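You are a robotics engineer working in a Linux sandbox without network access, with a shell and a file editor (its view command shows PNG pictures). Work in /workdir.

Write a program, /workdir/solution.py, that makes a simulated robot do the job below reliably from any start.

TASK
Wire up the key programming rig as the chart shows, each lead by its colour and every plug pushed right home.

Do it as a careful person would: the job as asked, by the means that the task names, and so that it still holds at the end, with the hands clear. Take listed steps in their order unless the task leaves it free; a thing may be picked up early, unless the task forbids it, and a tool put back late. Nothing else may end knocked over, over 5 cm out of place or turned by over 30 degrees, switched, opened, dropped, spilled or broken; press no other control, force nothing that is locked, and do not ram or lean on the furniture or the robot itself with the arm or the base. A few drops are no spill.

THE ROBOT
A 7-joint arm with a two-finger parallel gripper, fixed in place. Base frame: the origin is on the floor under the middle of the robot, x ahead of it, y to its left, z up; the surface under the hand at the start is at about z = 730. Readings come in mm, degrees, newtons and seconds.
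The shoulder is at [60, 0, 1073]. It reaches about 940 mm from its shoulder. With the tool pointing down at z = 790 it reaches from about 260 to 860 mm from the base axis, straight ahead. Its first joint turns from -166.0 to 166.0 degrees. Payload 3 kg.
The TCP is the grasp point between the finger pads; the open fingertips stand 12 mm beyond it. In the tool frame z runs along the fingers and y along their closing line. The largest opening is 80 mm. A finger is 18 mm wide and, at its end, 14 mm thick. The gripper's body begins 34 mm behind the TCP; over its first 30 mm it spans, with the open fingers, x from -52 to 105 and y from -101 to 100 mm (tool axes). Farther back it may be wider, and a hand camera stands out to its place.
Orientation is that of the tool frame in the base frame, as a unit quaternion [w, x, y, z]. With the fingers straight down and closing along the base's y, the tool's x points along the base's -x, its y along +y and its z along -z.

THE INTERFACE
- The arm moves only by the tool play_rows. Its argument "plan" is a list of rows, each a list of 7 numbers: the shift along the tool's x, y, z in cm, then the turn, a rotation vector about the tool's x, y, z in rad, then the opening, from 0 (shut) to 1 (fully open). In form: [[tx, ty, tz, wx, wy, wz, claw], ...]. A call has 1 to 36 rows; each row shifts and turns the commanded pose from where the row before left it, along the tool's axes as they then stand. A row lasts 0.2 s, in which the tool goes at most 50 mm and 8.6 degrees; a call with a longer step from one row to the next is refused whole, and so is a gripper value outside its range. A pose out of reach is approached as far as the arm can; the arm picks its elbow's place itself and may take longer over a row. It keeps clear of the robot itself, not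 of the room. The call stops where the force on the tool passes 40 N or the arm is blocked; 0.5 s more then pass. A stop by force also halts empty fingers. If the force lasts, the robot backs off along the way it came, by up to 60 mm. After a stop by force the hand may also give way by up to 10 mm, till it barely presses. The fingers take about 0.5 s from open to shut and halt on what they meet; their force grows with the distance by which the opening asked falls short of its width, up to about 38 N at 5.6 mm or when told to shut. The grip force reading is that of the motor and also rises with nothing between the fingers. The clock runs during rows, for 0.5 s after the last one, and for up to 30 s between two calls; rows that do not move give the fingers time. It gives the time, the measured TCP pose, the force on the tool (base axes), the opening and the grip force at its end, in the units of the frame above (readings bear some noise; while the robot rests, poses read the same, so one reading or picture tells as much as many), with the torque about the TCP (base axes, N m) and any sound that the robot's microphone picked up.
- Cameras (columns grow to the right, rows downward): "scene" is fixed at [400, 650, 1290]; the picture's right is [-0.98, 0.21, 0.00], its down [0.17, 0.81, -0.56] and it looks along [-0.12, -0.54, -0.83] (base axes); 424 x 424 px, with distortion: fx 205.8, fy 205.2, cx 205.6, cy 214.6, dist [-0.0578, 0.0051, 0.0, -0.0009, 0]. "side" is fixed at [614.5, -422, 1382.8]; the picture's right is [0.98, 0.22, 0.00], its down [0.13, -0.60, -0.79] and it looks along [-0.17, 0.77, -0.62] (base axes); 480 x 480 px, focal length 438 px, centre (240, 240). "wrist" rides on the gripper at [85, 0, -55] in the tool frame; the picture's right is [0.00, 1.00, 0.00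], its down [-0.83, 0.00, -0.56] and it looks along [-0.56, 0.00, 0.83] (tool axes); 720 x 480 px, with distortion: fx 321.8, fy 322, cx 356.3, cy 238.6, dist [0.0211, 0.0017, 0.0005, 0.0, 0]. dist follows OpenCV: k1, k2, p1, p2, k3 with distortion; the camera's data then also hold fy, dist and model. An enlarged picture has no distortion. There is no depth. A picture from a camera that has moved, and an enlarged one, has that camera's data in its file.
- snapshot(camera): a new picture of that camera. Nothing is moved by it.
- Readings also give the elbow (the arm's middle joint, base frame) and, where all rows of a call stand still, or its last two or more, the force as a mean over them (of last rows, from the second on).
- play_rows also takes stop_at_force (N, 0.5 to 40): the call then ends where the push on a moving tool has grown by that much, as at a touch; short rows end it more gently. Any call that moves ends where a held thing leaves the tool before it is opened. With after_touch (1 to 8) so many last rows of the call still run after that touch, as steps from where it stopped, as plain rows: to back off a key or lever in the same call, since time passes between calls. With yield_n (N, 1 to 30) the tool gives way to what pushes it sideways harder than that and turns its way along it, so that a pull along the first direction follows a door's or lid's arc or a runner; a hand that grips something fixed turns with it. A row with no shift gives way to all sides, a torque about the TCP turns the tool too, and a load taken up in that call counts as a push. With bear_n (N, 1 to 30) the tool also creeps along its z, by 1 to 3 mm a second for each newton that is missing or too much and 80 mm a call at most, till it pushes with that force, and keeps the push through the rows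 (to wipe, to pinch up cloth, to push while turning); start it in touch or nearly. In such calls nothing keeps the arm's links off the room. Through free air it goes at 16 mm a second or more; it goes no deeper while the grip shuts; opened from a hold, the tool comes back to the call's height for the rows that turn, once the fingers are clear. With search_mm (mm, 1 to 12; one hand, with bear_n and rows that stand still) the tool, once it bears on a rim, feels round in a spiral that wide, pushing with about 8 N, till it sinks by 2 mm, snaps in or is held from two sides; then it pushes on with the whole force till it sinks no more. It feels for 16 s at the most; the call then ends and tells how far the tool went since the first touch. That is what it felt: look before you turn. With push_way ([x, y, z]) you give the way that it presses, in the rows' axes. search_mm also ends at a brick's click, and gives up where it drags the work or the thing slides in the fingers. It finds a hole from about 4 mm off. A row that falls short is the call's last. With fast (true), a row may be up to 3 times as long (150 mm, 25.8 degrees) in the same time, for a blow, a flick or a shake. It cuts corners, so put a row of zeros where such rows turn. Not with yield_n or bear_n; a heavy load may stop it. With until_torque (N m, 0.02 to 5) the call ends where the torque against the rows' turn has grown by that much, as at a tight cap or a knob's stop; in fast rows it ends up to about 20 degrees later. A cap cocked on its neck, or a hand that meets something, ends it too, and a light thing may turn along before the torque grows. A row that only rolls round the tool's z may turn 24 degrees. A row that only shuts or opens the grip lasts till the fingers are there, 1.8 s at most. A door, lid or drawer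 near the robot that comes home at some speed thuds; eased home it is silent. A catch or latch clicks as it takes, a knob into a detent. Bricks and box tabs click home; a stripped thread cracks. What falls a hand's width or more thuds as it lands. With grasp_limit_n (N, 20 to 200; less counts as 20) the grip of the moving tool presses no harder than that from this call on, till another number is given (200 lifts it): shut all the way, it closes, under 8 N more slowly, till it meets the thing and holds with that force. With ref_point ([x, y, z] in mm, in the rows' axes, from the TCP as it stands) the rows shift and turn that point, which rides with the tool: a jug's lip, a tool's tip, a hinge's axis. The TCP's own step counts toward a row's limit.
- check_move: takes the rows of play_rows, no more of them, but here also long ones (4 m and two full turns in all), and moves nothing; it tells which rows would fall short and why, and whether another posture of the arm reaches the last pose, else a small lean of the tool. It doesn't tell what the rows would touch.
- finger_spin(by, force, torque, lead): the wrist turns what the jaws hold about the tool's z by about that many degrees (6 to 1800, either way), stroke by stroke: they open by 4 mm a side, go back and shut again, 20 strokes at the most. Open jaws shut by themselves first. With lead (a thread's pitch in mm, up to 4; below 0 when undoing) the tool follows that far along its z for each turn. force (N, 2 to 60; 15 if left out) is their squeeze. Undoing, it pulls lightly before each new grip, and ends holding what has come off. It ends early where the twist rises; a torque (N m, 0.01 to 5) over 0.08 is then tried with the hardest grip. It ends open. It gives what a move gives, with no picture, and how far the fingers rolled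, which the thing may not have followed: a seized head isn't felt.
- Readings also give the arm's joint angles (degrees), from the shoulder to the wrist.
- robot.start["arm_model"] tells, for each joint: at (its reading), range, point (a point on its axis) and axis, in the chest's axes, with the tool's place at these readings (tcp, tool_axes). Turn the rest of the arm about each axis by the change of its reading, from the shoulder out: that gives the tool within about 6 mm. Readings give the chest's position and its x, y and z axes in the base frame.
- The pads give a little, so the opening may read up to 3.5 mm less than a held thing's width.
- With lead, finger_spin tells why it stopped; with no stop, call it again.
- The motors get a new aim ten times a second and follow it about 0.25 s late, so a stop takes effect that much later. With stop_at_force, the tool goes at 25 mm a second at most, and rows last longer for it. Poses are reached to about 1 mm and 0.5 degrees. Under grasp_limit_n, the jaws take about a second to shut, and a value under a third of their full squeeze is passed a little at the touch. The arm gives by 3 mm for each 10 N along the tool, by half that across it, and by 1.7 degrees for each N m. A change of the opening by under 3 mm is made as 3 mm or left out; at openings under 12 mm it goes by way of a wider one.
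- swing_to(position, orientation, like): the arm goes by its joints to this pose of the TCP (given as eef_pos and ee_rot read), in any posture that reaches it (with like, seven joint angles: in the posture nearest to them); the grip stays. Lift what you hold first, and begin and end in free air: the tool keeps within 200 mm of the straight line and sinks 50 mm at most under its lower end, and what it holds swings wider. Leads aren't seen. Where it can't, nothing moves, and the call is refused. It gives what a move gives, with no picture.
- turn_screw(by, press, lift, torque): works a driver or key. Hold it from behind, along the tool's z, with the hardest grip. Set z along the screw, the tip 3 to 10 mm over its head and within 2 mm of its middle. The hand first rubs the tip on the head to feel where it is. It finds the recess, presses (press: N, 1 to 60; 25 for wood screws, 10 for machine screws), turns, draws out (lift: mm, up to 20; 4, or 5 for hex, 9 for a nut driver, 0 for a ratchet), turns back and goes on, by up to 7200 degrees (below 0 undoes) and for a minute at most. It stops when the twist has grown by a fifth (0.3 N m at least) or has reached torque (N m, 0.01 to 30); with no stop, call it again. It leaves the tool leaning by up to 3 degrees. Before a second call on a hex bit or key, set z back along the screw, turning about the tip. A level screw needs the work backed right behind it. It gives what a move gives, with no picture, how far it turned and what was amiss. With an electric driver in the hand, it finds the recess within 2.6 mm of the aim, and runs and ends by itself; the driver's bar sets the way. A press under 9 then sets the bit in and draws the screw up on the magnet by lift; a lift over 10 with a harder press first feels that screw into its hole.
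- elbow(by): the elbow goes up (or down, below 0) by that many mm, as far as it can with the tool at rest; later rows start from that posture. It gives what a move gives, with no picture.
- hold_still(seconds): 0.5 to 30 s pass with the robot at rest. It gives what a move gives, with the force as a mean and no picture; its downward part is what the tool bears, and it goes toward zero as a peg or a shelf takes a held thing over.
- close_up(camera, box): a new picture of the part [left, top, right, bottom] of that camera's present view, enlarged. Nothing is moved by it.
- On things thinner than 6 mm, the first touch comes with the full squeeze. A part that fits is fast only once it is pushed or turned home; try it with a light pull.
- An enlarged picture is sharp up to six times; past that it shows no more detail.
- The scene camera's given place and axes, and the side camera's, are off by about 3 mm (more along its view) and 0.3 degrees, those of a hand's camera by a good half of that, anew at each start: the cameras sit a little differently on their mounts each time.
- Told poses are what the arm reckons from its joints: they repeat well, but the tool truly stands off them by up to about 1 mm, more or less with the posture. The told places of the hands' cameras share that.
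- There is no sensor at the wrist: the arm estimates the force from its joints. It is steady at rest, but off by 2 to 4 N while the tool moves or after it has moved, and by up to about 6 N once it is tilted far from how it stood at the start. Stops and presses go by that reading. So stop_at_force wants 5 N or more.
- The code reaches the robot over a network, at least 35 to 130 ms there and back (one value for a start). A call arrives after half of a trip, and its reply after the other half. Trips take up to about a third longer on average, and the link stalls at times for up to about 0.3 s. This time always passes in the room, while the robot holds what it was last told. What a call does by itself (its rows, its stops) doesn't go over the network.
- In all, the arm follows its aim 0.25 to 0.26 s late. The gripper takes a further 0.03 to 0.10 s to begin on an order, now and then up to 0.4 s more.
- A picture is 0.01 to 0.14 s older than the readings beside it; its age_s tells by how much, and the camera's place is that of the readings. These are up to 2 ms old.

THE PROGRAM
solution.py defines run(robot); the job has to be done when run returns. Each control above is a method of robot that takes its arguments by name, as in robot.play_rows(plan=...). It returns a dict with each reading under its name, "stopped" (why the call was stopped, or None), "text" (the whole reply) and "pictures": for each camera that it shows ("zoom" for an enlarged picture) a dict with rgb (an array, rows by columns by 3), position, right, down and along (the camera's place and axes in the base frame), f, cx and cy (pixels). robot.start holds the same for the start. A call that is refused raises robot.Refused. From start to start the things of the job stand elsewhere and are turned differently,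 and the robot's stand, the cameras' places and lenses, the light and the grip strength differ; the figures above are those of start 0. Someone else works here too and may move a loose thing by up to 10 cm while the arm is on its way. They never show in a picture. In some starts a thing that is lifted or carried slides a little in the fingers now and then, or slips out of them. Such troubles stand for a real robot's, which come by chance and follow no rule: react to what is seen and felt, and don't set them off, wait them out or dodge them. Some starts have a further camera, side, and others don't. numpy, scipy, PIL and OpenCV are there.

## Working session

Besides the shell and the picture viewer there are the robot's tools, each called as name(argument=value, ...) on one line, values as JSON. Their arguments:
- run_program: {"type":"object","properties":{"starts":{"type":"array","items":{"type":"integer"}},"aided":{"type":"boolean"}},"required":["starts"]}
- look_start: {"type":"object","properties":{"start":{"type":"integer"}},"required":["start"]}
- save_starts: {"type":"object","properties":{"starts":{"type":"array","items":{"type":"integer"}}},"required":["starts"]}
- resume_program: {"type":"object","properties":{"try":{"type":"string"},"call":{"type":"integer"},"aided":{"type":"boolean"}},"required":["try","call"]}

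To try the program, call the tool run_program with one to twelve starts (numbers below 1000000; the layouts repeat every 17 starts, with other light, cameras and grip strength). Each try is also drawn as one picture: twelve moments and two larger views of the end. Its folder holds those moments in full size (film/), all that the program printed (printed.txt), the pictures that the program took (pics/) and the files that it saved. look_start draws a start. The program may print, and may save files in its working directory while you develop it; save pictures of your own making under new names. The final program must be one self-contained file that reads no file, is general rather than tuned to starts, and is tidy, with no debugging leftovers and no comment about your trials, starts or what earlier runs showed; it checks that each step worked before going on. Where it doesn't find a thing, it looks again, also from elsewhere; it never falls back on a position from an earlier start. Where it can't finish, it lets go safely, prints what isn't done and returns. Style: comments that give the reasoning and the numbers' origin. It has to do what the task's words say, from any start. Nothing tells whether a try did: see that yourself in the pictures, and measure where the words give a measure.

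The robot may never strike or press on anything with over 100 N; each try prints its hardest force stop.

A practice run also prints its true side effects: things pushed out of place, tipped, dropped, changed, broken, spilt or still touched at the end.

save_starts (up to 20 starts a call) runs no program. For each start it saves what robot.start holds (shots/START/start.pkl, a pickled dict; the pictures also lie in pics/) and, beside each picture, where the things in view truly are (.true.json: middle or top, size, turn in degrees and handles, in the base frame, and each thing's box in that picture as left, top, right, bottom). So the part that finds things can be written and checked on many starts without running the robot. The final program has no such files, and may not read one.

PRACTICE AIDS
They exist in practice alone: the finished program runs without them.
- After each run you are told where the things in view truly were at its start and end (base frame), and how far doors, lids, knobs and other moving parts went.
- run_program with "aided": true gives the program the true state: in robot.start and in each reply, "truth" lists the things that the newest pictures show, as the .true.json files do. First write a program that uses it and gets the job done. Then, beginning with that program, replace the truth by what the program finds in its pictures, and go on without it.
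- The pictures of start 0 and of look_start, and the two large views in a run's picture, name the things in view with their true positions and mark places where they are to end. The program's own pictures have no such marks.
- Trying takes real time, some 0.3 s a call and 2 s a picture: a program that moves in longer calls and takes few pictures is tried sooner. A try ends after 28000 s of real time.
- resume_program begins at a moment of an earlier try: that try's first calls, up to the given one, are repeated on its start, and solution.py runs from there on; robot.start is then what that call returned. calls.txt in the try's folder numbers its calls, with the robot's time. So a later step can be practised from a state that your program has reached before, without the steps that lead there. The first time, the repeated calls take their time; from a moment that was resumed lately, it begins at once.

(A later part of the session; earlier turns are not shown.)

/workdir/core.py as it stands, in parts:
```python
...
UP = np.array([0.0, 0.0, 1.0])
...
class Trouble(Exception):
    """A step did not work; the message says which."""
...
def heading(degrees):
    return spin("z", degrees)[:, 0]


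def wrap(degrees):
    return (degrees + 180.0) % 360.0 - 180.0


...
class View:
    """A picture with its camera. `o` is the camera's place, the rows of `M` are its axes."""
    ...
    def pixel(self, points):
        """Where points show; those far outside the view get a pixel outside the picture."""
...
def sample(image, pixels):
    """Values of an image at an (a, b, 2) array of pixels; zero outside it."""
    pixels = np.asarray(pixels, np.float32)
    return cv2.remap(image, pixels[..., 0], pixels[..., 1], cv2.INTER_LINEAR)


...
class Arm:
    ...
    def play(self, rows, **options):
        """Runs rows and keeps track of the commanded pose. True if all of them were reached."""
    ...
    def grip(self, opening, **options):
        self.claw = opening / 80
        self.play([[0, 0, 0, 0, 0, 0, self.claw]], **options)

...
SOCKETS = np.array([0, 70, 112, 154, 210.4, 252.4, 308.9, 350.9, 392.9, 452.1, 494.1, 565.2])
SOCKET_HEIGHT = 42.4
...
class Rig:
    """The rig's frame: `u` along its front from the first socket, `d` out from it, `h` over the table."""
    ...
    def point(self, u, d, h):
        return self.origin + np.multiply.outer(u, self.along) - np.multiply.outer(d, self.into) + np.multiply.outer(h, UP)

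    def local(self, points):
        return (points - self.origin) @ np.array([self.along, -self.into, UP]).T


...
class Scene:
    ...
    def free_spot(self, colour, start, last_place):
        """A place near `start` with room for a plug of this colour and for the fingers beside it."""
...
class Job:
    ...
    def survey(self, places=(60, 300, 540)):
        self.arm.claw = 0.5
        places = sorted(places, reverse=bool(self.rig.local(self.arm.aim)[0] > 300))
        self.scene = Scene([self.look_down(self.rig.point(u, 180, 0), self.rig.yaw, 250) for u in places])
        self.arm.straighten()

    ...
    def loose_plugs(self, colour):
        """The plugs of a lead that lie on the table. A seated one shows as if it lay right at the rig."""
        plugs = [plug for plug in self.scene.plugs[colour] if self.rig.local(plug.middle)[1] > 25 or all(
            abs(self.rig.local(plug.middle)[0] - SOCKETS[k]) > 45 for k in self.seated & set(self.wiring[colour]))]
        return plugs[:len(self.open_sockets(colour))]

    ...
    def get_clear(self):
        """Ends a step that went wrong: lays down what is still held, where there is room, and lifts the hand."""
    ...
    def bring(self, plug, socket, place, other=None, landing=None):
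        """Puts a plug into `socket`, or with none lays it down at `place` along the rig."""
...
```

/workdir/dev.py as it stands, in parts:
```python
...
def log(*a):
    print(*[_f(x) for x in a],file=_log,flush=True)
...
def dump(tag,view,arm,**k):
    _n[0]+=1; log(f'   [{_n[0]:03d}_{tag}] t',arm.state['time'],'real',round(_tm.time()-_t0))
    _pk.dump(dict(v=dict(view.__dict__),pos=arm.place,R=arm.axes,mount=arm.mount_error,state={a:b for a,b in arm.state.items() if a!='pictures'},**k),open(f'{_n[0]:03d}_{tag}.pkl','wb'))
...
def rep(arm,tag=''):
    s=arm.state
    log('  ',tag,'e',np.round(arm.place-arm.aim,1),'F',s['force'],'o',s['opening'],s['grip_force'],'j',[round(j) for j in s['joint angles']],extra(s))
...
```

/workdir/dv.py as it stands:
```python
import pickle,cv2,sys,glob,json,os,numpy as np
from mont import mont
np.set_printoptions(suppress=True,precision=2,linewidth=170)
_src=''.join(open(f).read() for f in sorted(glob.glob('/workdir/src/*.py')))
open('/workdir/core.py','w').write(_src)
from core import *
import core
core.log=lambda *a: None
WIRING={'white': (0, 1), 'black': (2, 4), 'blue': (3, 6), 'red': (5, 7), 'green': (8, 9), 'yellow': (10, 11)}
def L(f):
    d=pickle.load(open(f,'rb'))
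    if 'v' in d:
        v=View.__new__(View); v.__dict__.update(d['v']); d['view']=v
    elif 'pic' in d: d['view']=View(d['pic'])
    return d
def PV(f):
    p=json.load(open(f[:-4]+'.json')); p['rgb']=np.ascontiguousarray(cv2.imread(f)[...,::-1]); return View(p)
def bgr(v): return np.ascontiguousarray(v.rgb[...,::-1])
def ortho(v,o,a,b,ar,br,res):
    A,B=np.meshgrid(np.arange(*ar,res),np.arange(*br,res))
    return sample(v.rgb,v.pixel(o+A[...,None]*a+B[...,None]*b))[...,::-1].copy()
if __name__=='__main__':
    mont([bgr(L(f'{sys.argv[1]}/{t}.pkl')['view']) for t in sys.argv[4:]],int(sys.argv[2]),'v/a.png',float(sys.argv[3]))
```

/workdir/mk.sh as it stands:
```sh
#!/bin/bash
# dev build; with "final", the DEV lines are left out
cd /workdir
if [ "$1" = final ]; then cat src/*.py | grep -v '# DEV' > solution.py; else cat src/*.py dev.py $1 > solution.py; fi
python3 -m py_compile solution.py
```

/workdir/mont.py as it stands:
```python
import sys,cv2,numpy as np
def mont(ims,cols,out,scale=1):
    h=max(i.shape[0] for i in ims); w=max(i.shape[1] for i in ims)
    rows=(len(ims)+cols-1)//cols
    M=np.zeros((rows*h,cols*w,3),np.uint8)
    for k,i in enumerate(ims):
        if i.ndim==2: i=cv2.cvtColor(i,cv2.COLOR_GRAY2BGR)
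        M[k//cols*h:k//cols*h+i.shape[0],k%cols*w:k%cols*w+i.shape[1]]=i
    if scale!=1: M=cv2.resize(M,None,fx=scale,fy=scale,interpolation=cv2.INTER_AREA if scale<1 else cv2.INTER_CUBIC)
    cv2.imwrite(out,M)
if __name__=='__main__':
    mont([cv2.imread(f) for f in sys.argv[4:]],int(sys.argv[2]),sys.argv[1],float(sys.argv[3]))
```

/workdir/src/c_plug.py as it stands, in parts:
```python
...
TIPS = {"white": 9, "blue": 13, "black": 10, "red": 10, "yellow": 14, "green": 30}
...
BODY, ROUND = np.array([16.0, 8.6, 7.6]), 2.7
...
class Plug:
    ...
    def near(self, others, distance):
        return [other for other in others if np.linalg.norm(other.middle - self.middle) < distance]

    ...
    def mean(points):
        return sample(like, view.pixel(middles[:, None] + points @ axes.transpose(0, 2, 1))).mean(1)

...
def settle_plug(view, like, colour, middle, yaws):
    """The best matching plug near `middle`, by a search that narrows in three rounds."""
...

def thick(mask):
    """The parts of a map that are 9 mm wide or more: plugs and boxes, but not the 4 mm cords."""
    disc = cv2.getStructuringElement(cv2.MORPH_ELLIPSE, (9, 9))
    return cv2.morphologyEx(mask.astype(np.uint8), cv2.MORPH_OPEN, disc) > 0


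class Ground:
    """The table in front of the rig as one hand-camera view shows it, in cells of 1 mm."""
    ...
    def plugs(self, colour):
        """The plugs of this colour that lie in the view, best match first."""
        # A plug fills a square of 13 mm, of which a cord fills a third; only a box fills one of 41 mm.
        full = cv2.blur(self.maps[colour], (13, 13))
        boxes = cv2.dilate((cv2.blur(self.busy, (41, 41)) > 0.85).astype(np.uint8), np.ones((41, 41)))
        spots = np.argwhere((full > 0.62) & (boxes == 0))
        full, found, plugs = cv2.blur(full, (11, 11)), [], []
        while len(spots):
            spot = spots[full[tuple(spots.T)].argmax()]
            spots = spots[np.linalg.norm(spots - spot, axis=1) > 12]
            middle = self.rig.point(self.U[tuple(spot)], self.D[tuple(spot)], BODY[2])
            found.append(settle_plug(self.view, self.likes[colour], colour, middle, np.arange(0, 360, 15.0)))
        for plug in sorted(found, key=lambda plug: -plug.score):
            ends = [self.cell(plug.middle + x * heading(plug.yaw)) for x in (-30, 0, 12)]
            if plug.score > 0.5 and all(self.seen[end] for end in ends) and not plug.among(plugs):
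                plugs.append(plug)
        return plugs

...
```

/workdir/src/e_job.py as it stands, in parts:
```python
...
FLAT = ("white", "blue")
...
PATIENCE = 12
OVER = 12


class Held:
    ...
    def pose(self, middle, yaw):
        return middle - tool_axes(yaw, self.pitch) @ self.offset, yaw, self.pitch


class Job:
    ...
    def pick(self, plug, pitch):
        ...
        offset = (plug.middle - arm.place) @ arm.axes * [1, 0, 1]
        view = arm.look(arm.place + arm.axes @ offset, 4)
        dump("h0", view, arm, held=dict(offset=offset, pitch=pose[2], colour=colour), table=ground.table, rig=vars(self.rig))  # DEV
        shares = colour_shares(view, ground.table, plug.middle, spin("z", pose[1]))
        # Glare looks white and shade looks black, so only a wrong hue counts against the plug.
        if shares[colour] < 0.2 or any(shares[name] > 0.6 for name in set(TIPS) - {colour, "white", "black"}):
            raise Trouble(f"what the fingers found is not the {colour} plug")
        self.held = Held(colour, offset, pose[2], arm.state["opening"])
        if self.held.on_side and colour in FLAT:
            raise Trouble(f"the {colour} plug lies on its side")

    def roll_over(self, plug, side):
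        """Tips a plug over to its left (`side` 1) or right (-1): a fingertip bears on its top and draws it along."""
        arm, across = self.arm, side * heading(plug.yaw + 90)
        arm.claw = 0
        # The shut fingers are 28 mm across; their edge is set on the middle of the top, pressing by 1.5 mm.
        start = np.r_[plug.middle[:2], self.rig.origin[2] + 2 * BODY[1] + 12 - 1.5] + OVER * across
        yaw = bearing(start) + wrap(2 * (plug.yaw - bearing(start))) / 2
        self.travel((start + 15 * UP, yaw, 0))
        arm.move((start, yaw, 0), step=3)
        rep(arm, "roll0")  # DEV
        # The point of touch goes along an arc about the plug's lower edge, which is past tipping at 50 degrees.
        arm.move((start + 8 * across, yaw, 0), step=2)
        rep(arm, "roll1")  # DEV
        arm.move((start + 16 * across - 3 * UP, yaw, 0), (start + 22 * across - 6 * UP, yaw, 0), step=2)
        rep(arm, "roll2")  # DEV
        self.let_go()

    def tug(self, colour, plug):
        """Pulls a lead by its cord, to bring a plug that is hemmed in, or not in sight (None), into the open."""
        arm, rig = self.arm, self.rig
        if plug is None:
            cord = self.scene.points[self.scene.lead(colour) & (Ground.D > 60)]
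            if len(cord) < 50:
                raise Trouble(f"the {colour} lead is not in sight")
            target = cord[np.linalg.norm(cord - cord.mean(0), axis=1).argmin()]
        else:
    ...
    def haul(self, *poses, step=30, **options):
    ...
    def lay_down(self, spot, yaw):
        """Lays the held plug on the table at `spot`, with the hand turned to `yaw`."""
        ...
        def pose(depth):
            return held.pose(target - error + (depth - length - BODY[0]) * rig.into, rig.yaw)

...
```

View /workdir/v/a.png

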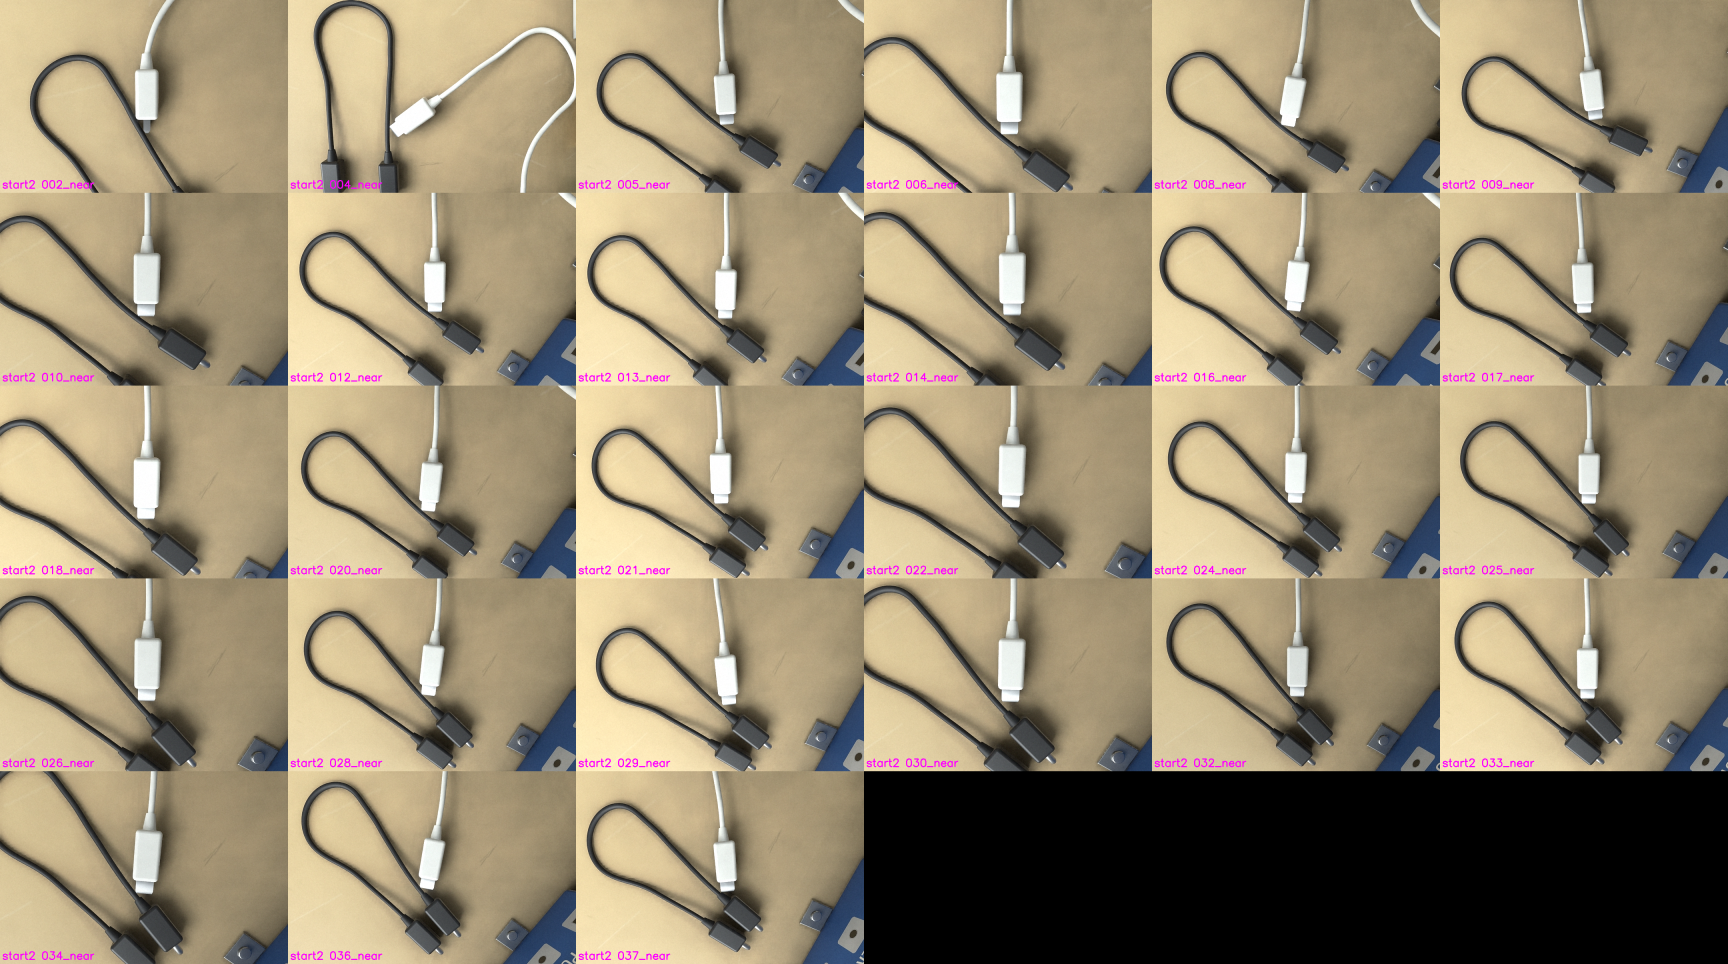

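```bash
cd /workdir && python3 - <<'E'
p='src/e_job.py'; s=open(p).read()
old=s[s.index("    def roll_over("):s.index("    def tug(")]
new='''    def turn_over(self, lean, height):
        """Lets a plug that lay on its side go just over the table, leaning, so that the cord's twist can right it."""
        arm = self.arm
        spot = self.scene.free_spot(self.held.colour, arm.place, self.last_place)
        place, yaw, pitch = arm.pose
        self.haul((place + 55 * UP, yaw, pitch), self.held.pose(spot + 55 * UP, self.rig.yaw),
                  self.held.pose(spot + height * UP, self.rig.yaw), step=15)
        arm.play([[0, 0, 0, round(np.radians(lean) / 5, 3), 0, 0, 0]] * 5)
        self.held = None
        arm.grip(40)
        arm.play([[0, 0, -1, -round(np.radians(lean) / 5, 3), 0, 0, arm.claw]] * 5)

'''
s=s.replace(old,new).replace("OVER = 12\n","")
s=s.replace('''        if self.held.on_side and colour in FLAT:
            raise Trouble(f"the {colour} plug lies on its side")
''','''        if self.held.on_side and colour in FLAT:
            raise Trouble(f"the {colour} plug lies on its side")
        # A tip that lies under a wired cord would hook it on the way up, so it is drawn out first.
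        u, d, _ = self.rig.local(plug.middle + (BODY[0] + TIPS[colour]) * heading(plug.yaw))
        if d < 165 and any(SOCKETS[left] - 10 < u < SOCKETS[right] + 10 and {left, right} <= self.seated
                           for name, (left, right) in self.wiring.items()):
            place, yaw, pitch = arm.pose
            log("  back out")  # DEV
            self.haul((place + 2 * UP - (TIPS[colour] + 8) * heading(yaw), yaw, pitch), step=8)
''')
open(p,'w').write(s)
p='src/c_plug.py'; s=open(p).read()
s=s.replace('''def thick(mask):''','''def tail_score(view, like, plug):
    """How plainly a cord leaves the plug's back, in any direction within 30 degrees."""
    fan = [[plug.middle - 22 * heading(plug.yaw) - length * heading(plug.yaw + turn) for length in range(10, 27, 4)]
           for turn in range(-30, 31, 5)]
    return sample(like, view.pixel(np.array(fan))).mean(1).max()


def thick(mask):''')
s=s.replace('''            found.append(settle_plug(self.view, self.likes[colour], colour, middle, np.arange(0, 360, 15.0)))
''','''            like = self.likes[colour]
            plug = settle_plug(self.view, like, colour, middle, np.arange(0, 360, 15.0))
            # A shiny tip can pass for the neck, but not for the cord.
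            reverse = settle_plug(self.view, like, colour, plug.middle, np.array([plug.yaw + 180]))
            found.append(max(plug, reverse, key=lambda plug: plug.score + 0.3 * tail_score(self.view, like, plug)))
''')
open(p,'w').write(s)
E
python3 - <<'E'
from dv import *
for f in sorted(glob.glob('runs/019_start2/*near.pkl'))[4:9]:
    d=L(f); rig=Rig(d['rig']['origin'],d['rig']['yaw']); g=Ground(d['view'],rig)
    print(f[-12:],[(round(wrap(p.yaw-rig.yaw)),round(float(p.score),2),round(float(tail_score(g.view,g.likes['white'],p)),2)) for p in g.plugs('white')])
E
grep -E "state t|on its side" runs/017_start2/log.txt | tail -14 | cut -c1-80| tr '\n' ';'; echo; grep -E "state t|on its side" runs/017_start1/log.txt | tail -18 | cut -c1-70| tr '\n' ';'; grep swing_to runs/017_start2/calls.txt | tail -9| tr '\n' ';'; echo;  grep swing_to runs/017_start1/calls.txt | tail -14| tr '\n' ';'
```

```text
008_near.pkl [(-69, 0.87, 1.0)]
009_near.pkl [(-60, 0.89, 1.0)]
010_near.pkl [(-60, 0.87, 1.0)]
012_near.pkl [(-58, 0.87, 1.0)]
013_near.pkl [(-59, 0.89, 1.0)]
   state t 800.9 seated [0, 2, 3, 4, 5, 6, 7, 8, 9, 10, 11];TROUBLE the white plug lies on its side;   state t 827.1 seated [0, 2, 3, 4, 5, 6, 7, 8, 9, 10, 11];TROUBLE the white plug lies on its side;   state t 852.3 seated [0, 2, 3, 4, 5, 6, 7, 8, 9, 10, 11];TROUBLE the white plug lies on its side;   state t 879.2 seated [0, 2, 3, 4, 5, 6, 7, 8, 9, 10, 11];TROUBLE the white plug lies on its side;   state t 905.7 seated [0, 2, 3, 4, 5, 6, 7, 8, 9, 10, 11];TROUBLE the white plug lies on its side;   state t 932.3 seated [0, 2, 3, 4, 5, 6, 7, 8, 9, 10, 11];TROUBLE the white plug lies on its side;   state t 957.3 seated [0, 2, 3, 4, 5, 6, 7, 8, 9, 10, 11];   state t 976.7 seated [0, 2, 3, 4, 5, 6, 7, 8, 9, 10, 11];
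   state t 655.5 seated [0, 1, 2, 3, 4, 8, 9, 10, 11];   state t 685.9 seated [0, 1, 2, 3, 4, 8, 9, 10, 11];   state t 779.4 seated [0, 1, 2, 3, 4, 5, 7, 8, 9, 10, 11];TROUBLE the blue plug lies on its side;   state t 807.7 seated [0, 1, 2, 3, 4, 5, 7, 8, 9, 10, 11];TROUBLE the blue plug lies on its side;   state t 836.1 seated [0, 1, 2, 3, 4, 5, 7, 8, 9, 10, 11];TROUBLE the blue plug lies on its side;   state t 864.0 seated [0, 1, 2, 3, 4, 5, 7, 8, 9, 10, 11];TROUBLE the blue plug lies on its side;   state t 892.2 seated [0, 1, 2, 3, 4, 5, 7, 8, 9, 10, 11];TROUBLE the blue plug lies on its side;   state t 920.3 seated [0, 1, 2, 3, 4, 5, 7, 8, 9, 10, 11];TROUBLE the blue plug lies on its side;   state t 949.5 seated [0, 1, 2, 3, 4, 5, 7, 8, 9, 10, 11];TROUBLE the blue plug lies on its side;   state t 977.2 seated [0, 1, 2, 3, 4, 5, 7, 8, 9, 10, 11];TROUBLE the blue plug lies on its side;552 765.9 s swing_to;581 800.9 s swing_to;601 827.1 s swing_to;620 852.3 s swing_to;640 879.2 s swing_to;659 905.7 s swing_to;679 932.3 s swing_to;698 957.3 s swing_to;713 976.7 s swing_to;
370 550.7 s swing_to;416 606.5 s swing_to;436 636.3 s swing_to;450 655.5 s swing_to;471 685.9 s swing_to;500 742.9 s swing_to;529 779.4 s swing_to;549 807.7 s swing_to;569 836.1 s swing_to;588 864.0 s swing_to;608 892.2 s swing_to;627 920.3 s swing_to;647 949.5 s swing_to;667 977.2 s swing_to;
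```

```bash
cd /workdir && cat > x_roll.py <<'E'


def run(robot):
    job = Job(robot); arm = job.arm
    if robot.start["time"] > 900:
        job.rig = rig = Rig(np.array([279.4, 564.6, 729.9]), 45.05); arm.mount_error = np.array([0.5, -1.9, 0.8]); c, k = "white", 1
    else:
        job.rig = rig = Rig(np.array([386, 530.8, 730]), 45.0); arm.mount_error = np.array([0.2, -0.5, -0.8]); c, k = "blue", 6
    job.last_place = 715
    job.wiring = {'white': (0, 1), 'black': (2, 4), 'blue': (3, 6), 'red': (5, 7), 'green': (8, 9), 'yellow': (10, 11)}
    job.seated = set(range(12)) - {k}
    for lean, height in ((0, 20), (25, 25), (-25, 25), (40, 40), (-40, 40), (0, 40)):
        job.survey([60 if k == 1 else 250])
        try:
            job.bring(job.loose_plugs(c)[0], k, SOCKETS[k])
            print("seated"); return
        except Trouble as t:
            print(t, arm.state["opening"], "next", lean, height)
            if "side" in str(t): job.turn_over(lean, height)
            else: job.get_clear()
E
./mk.sh x_roll.py
```

```text
(no output)
```

resume_program(try="017_start2", call=658, aided=true)

```text
start 2: the program ran to its end; ended at 1018 s after 76 calls; force stops 0; side effects: none; picture: runs/020_start2/film.png
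truly, at the start (base frame, mm): green lead middle [124.0, 455.0, 733.0]; green plug middle [195.0, 533.0, 737.0], turned -58.0 degrees; green plug middle [223.0, 489.0, 737.0], turned -58.0 degrees; black lead middle [245.0, 370.0, 734.0]; black plug middle [307.0, 441.0, 737.0], turned -57.0 degrees; black plug middle [335.0, 398.0, 737.0], turned -57.0 degrees; white lead middle [315.0, 258.0, 735.0]; white plug middle [351.0, 346.0, 737.0], turned -39.0 degrees; white plug middle [392.0, 313.0, 737.0], turned -38.0 degrees; yellow lead middle [383.0, 253.0, 734.0]; yellow plug middle [462.0, 309.0, 737.0], turned -70.0 degrees; yellow plug middle [480.0, 260.0, 737.0], turned -70.0 degrees; blue lead middle [446.0, 151.0, 734.0]; blue plug middle [514.0, 220.0, 737.0], turned -60.0 degrees; blue plug middle [540.0, 176.0, 737.0], turned -60.0 degrees; red lead middle [469.0, 1.0, 733.0]
truly, at the end (base frame, mm): green lead middle [509.0, 192.0, 751.0]; green plug middle [554.0, 285.0, 772.0], turned -45.0 degrees; green plug middle [596.0, 243.0, 772.0], turned -45.0 degrees; black lead middle [321.0, 379.0, 755.0]; black plug middle [348.0, 476.0, 772.0], turned -45.0 degrees; black plug middle [418.0, 406.0, 772.0], turned -45.0 degrees; white lead middle [163.0, 475.0, 749.0]; white plug middle [268.0, 555.0, 772.0], turned -46.0 degrees; white plug middle [183.0, 395.0, 743.0], turned -166.0 degrees; yellow lead middle [592.0, 179.0, 791.0]; yellow plug middle [620.0, 207.0, 772.0], turned -45.0 degrees; yellow plug middle [670.0, 157.0, 772.0], turned -46.0 degrees; blue lead middle [374.0, 333.0, 757.0]; blue plug middle [379.0, 447.0, 772.0], turned -44.0 degrees; blue plug middle [488.0, 338.0, 772.0], turned -45.0 degrees; red lead middle [420.0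, 280.0, 754.0]
the white plug lies on its side 15.1 next 0 20
the white plug lies on its side 15.1 next 25 25
what the fingers found is not the white plug 15.1 next -25 25
the white plug lies on its side 15.1 next 40 40
the white plug lies on its side 15.1 next -40 40
the white plug lies on its side 15.1 next 0 40
```

resume_program(try="017_start1", call=568, aided=true)

```text
start 1: the program crashed; ended at 873 s after 23 calls; force stops 1, the hardest at 40 N; side effects: rig black lead is still touched; rig blue lead is still touched; picture: runs/021_start1/film.png
truly, at the start (base frame, mm): green lead middle [261.0, 394.0, 734.0]; green plug middle [331.0, 472.0, 737.0], turned -56.0 degrees; green plug middle [360.0, 429.0, 737.0], turned -56.0 degrees; black lead middle [321.0, 298.0, 734.0]; black plug middle [374.0, 376.0, 737.0], turned -50.0 degrees; black plug middle [407.0, 337.0, 737.0], turned -50.0 degrees; white lead middle [387.0, 207.0, 734.0]; white plug middle [437.0, 287.0, 737.0], turned -48.0 degrees; white plug middle [472.0, 248.0, 737.0], turned -48.0 degrees; yellow lead middle [515.0, 212.0, 734.0]; yellow plug middle [529.0, 297.0, 737.0], turned -76.0 degrees; yellow plug middle [541.0, 246.0, 737.0], turned -76.0 degrees; blue lead middle [528.0, 158.0, 734.0]; blue plug middle [604.0, 219.0, 738.0], turned -66.0 degrees; blue plug middle [625.0, 171.0, 737.0], turned -66.0 degrees; red lead middle [625.0, -39.0, 734.0]
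truly, at the end (base frame, mm): green lead middle [612.0, 159.0, 752.0]; green plug middle [660.0, 249.0, 772.0], turned -45.0 degrees; green plug middle [702.0, 208.0, 772.0], turned -45.0 degrees; black lead middle [431.0, 324.0, 758.0]; black plug middle [454.0, 441.0, 772.0], turned -44.0 degrees; black plug middle [505.0, 348.0, 742.0], turned -49.0 degrees; white lead middle [338.0, 434.0, 752.0]; white plug middle [374.0, 520.0, 772.0], turned -45.0 degrees; white plug middle [424.0, 470.0, 772.0], turned -45.0 degrees; yellow lead middle [750.0, 80.0, 752.0]; yellow plug middle [726.0, 172.0, 772.0], turned -45.0 degrees; yellow plug middle [776.0, 122.0, 772.0], turned -45.0 degrees; blue lead middle [399.0, 313.0, 771.0]; blue plug middle [485.0, 412.0, 772.0], turned 136.0 degrees; blue plug middle [447.0, 278.0, 773.0], turned -42.0 degrees; red lead middle [527.0, 246.0, 752.0]
the blue plug lies on its side 14.3 next 0 20
the blue plug lies on its side 14.7 next 25 25
Traceback (most recent call last):
  File "solution.py", line 1418, in run
    job.bring(job.loose_plugs(c)[0], k, SOCKETS[k])
    ~~~~~~~~~^^^^^^^^^^^^^^^^^^^^^^^^^^^^^^^^^^^^^^
  File "solution.py", line 1221, in bring
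    self.pick(plug, self.pitch_for(goal + 10 * UP, rig.yaw))
    ~~~~~~~~~^^^^^^^^^^^^^^^^^^^^^^^^^^^^^^^^^^^^^^^^^^^^^^^
  File "solution.py", line 1014, in pick
    raise Trouble(f"the {colour} plug lies on its side")
<run_path>.Trouble: the blue plug lies on its side

During handling of the above exception, another exception occurred:

Traceback (most recent call last):
  File "solution.py", line 1422, in run
    if "side" in str(t): job.turn_over(lean, height)
                         ~~~~~~~~~~~~~^^^^^^^^^^^^^^
  File "solution.py", line 1028, in turn_over
    self.haul((place + 55 * UP, yaw, pitch), self.held.pose(spot + 55 * UP, self.rig.yaw),
    ~~~~~~~~~^^^^^^^^^^^^^^^^^^^^^^^^^^^^^^^^^^^^^^^^^^^^^^^^^^^^^^^^^^^^^^^^^^^^^^^^^^^^^
  File "solution.py", line 1076, in haul
    raise Trouble(f"the {self.held.colour} lead slipped out of the fingers")
<run_path>.Trouble: the blue lead slipped out of the fingers
```

```bash
cd /workdir; sed -E 's/ j \[[^]]*\]//' runs/021_start1/log.txt | cut -c1-260; python3 - <<'E'
from dv import *
fs=[f for f in sorted(glob.glob('runs/020_start2/*.pkl')) if 'over' not in f][:6]+sorted(glob.glob('runs/021_start1/*.pkl'))
ims=[]
for f in fs[:12]:
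    im=bgr(L(f)['view']); cv2.putText(im,f[5:-4],(5,470),0,.9,(255,0,255),2); ims.append(im)
mont(ims,4,'v/a.png',.55)
E
```

```text
   [001_over] t 835.5 real 827
   swing e [ 0.7 -0.5 -0.3] F [0.4, -0.1, -2.1] o 40.1 0.1 ['stops so far: 1, the hardest at 40 N']
   [002_near] t 841.1 real 831
pick blue [231.3 136.6   7.6] -63.0 1.0 cost 0.0 twist 0.0 open 27.2 pitch 10
   down e [-0.8  0.5  0.2] F [0.4, -1.6, -0.8] o 27.1 0.1 ['stops so far: 1, the hardest at 40 N']
   [003_h0] t 847.1 real 834
   [004_over] t 857.4 real 846
   swing e [-0.3  0.5  0. ] F [0.1, 0.2, -2.7] o 40.1 0.1 ['stops so far: 1, the hardest at 40 N']
   [005_near] t 863.0 real 850
pick blue [205.4 139.9   7.6] -69.0 1.0 cost 3.52 twist 30.0 open 40.25 pitch 10
   down e [-0.1  0.3  0.6] F [0.7, -3.4, -0.1] o 40.1 0.1 ['stops so far: 1, the hardest at 40 N']
   [006_h0] t 869.6 real 858
   slip e [-0.6  0.8 -0.2] F [1.2, -0.8, -2.0] o 2.9 41.0 ['heard: pop', 'stops so far: 1, the hardest at 40 N']
```

View /workdir/v/a.png

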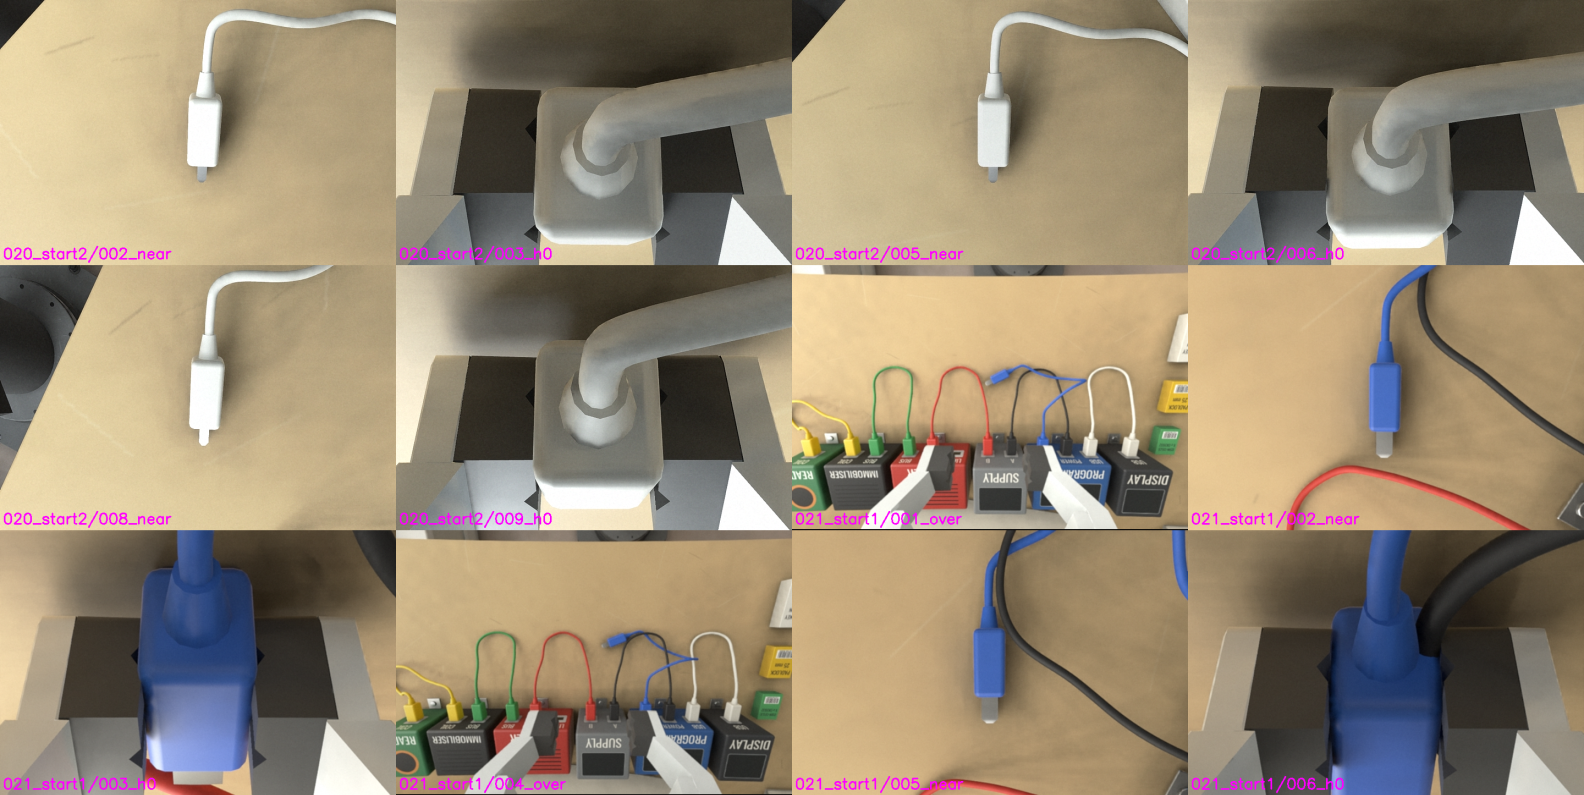

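```bash
cd /workdir && python3 - <<'E'
p='src/e_job.py'; s=open(p).read()
old=s[s.index("    def turn_over("):s.index("    def tug(")]
new='''    def turn_over(self, rise, turn):
        """Makes a plug that lies on its side fall flat.

        Cords keep a bend, and the plug lies so that the bend behind it is level. So the plug is raised
        over the lead's other end until the cord bends sharply down, and then laid down again.
        """
        arm, rig, held = self.arm, self.rig, self.held
        spot = self.scene.free_spot(held.colour, arm.place, self.last_place)
        other = SOCKETS[[k for k in self.wiring[held.colour] if k in self.seated][0]]
        place, yaw, pitch = arm.pose
        self.haul((place + 55 * UP, yaw, pitch), held.pose(rig.point(other, 60, 200), rig.yaw), step=15)
        self.haul(held.pose(rig.point(other, 15, SOCKET_HEIGHT + rise), rig.yaw), step=5, stop_at_force=8)
        rep(arm, "top")  # DEV
        dump("scene", View(self.robot.close_up(camera="scene", box=[110, 90, 330, 310])["pictures"]["zoom"]), arm)  # DEV
        self.lay_down(spot, rig.yaw + turn)

'''
s=s.replace(old,new)
open(p,'w').write(s)
E
sed -i 's/for lean, height in .*/for lean, height in ((255, -40), (270, -40), (275, -70), (275, 0)):/' x_roll.py; ./mk.sh x_roll.py
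```

```text
(no output)
```

resume_program(try="017_start2", call=658, aided=true)

```text
start 2: the program ran to its end; ended at 991 s after 54 calls; force stops 0; side effects: none; picture: runs/022_start2/film.png
truly, at the start (base frame, mm): green lead middle [124.0, 455.0, 733.0]; green plug middle [195.0, 533.0, 737.0], turned -58.0 degrees; green plug middle [223.0, 489.0, 737.0], turned -58.0 degrees; black lead middle [245.0, 370.0, 734.0]; black plug middle [307.0, 441.0, 737.0], turned -57.0 degrees; black plug middle [335.0, 398.0, 737.0], turned -57.0 degrees; white lead middle [315.0, 258.0, 735.0]; white plug middle [351.0, 346.0, 737.0], turned -39.0 degrees; white plug middle [392.0, 313.0, 737.0], turned -38.0 degrees; yellow lead middle [383.0, 253.0, 734.0]; yellow plug middle [462.0, 309.0, 737.0], turned -70.0 degrees; yellow plug middle [480.0, 260.0, 737.0], turned -70.0 degrees; blue lead middle [446.0, 151.0, 734.0]; blue plug middle [514.0, 220.0, 737.0], turned -60.0 degrees; blue plug middle [540.0, 176.0, 737.0], turned -60.0 degrees; red lead middle [469.0, 1.0, 733.0]
truly, at the end (base frame, mm): green lead middle [509.0, 192.0, 751.0]; green plug middle [554.0, 285.0, 772.0], turned -45.0 degrees; green plug middle [596.0, 243.0, 772.0], turned -45.0 degrees; black lead middle [321.0, 379.0, 755.0]; black plug middle [348.0, 476.0, 772.0], turned -45.0 degrees; black plug middle [418.0, 406.0, 772.0], turned -45.0 degrees; white lead middle [153.0, 470.0, 753.0]; white plug middle [268.0, 555.0, 772.0], turned -46.0 degrees; white plug middle [142.0, 373.0, 741.0], turned 90.0 degrees; yellow lead middle [592.0, 179.0, 791.0]; yellow plug middle [620.0, 207.0, 772.0], turned -45.0 degrees; yellow plug middle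 [670.0, 157.0, 772.0], turned -46.0 degrees; blue lead middle [374.0, 333.0, 757.0]; blue plug middle [379.0, 447.0, 772.0], turned -44.0 degrees; blue plug middle [488.0, 338.0, 772.0], turned -45.0 degrees; red lead middle [420.0, 280.0, 754.0]
the white plug lies on its side 15.1 next 255 -40
the fingers did not get hold of the white plug 21.2 next 270 -40
the white plug had to be pulled into the open 18.0 next 275 -70
the fingers did not get hold of the white plug 21.6 next 275 0
```

```bash
cd /workdir && ls && wc -l src/*.py dev.py && cat mk.sh lg.sh dev.py
```

```text
__pycache__
cam.py
core.py
dev.py
dv.py
e1.py
e2.py
e3.py
e4.py
lg.sh
lib0.py
mk.sh
mont.py
near.pkl
obs.pkl
ov.py
pics
pk.py
rig0.pkl
rigs.pkl
runs
seq.py
shots
solution.py
src
src_v1
start0
t1.py
t10.py
t11.py
t12.py
t13.py
t14.py
t15.py
t2.py
t20.py
t21.py
t22.py
t23.py
t24.py
t25.py
t26.py
t27.py
t28.py
t29.py
t3.py
t4.py
t5.py
t6.py
t7.py
t8.py
t9.py
v
x_chart.py
x_roll.py
  280 src/a_base.py
  128 src/b_rig.py
   43 src/bb_chart.py
  250 src/c_plug.py
  104 src/d_plan.py
  575 src/e_job.py
   27 dev.py
 1407 total
#!/bin/bash
# dev build; with "final", the DEV lines are left out
cd /workdir
if [ "$1" = final ]; then cat src/*.py | grep -v '# DEV' > solution.py; else cat src/*.py dev.py $1 > solution.py; fi
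python3 -m py_compile solution.py
#!/bin/bash
# short form of a run's log
grep -vE "^   \[|  down e|  push|^socket|^   state" runs/$1/log.txt | sed -E "s/^plan \{[^}]*\}/plan/; s/'//g; s/ +/ /g" | cut -c1-${2:-200}


import pickle as _pk, time as _tm
_log=open('log.txt','a'); _n=[0]; _t0=_tm.time()
def _f(x):
    if isinstance(x,(float,np.floating)): return round(float(x),2)
    if isinstance(x,np.ndarray): return np.round(x,1)
    if isinstance(x,dict): return {k:_f(v) for k,v in x.items()}
    if isinstance(x,(list,tuple)): return [_f(v) for v in x]
    return x
def log(*a):
    print(*[_f(x) for x in a],file=_log,flush=True)
np.set_printoptions(suppress=True,linewidth=200)
def dump(tag,view,arm,**k):
    _n[0]+=1; log(f'   [{_n[0]:03d}_{tag}] t',arm.state['time'],'real',round(_tm.time()-_t0))
    _pk.dump(dict(v=dict(view.__dict__),pos=arm.place,R=arm.axes,mount=arm.mount_error,state={a:b for a,b in arm.state.items() if a!='pictures'},**k),open(f'{_n[0]:03d}_{tag}.pkl','wb'))
def extra(s):
    return [l for l in s['text'].split('\n') if l.split(':')[0] not in ('time','eef_pos','ee_rot','force','torque','opening','grip_force','joint angles','elbow','chest position','chest axes','mean force') and not l.startswith('joints allow')]
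def rep(arm,tag=''):
    s=arm.state
    log('  ',tag,'e',np.round(arm.place-arm.aim,1),'F',s['force'],'o',s['opening'],s['grip_force'],'j',[round(j) for j in s['joint angles']],extra(s))
def truth(job,tag):
    s=job.robot.snapshot(camera='scene'); dump('scene',View(s['pictures']['scene']),job.arm)
    for t in s.get('truth',[]):
        if t['name']==job.held.colour+' plug': log('  truth',tag,job.rig.local(np.array(t['centre'])),t.get('tilt'),t.get('foot_top_z'),'hand',job.rig.local(job.arm.place))
def save(job):
    log('   state t',job.arm.state['time'],'seated',sorted(job.seated))
```

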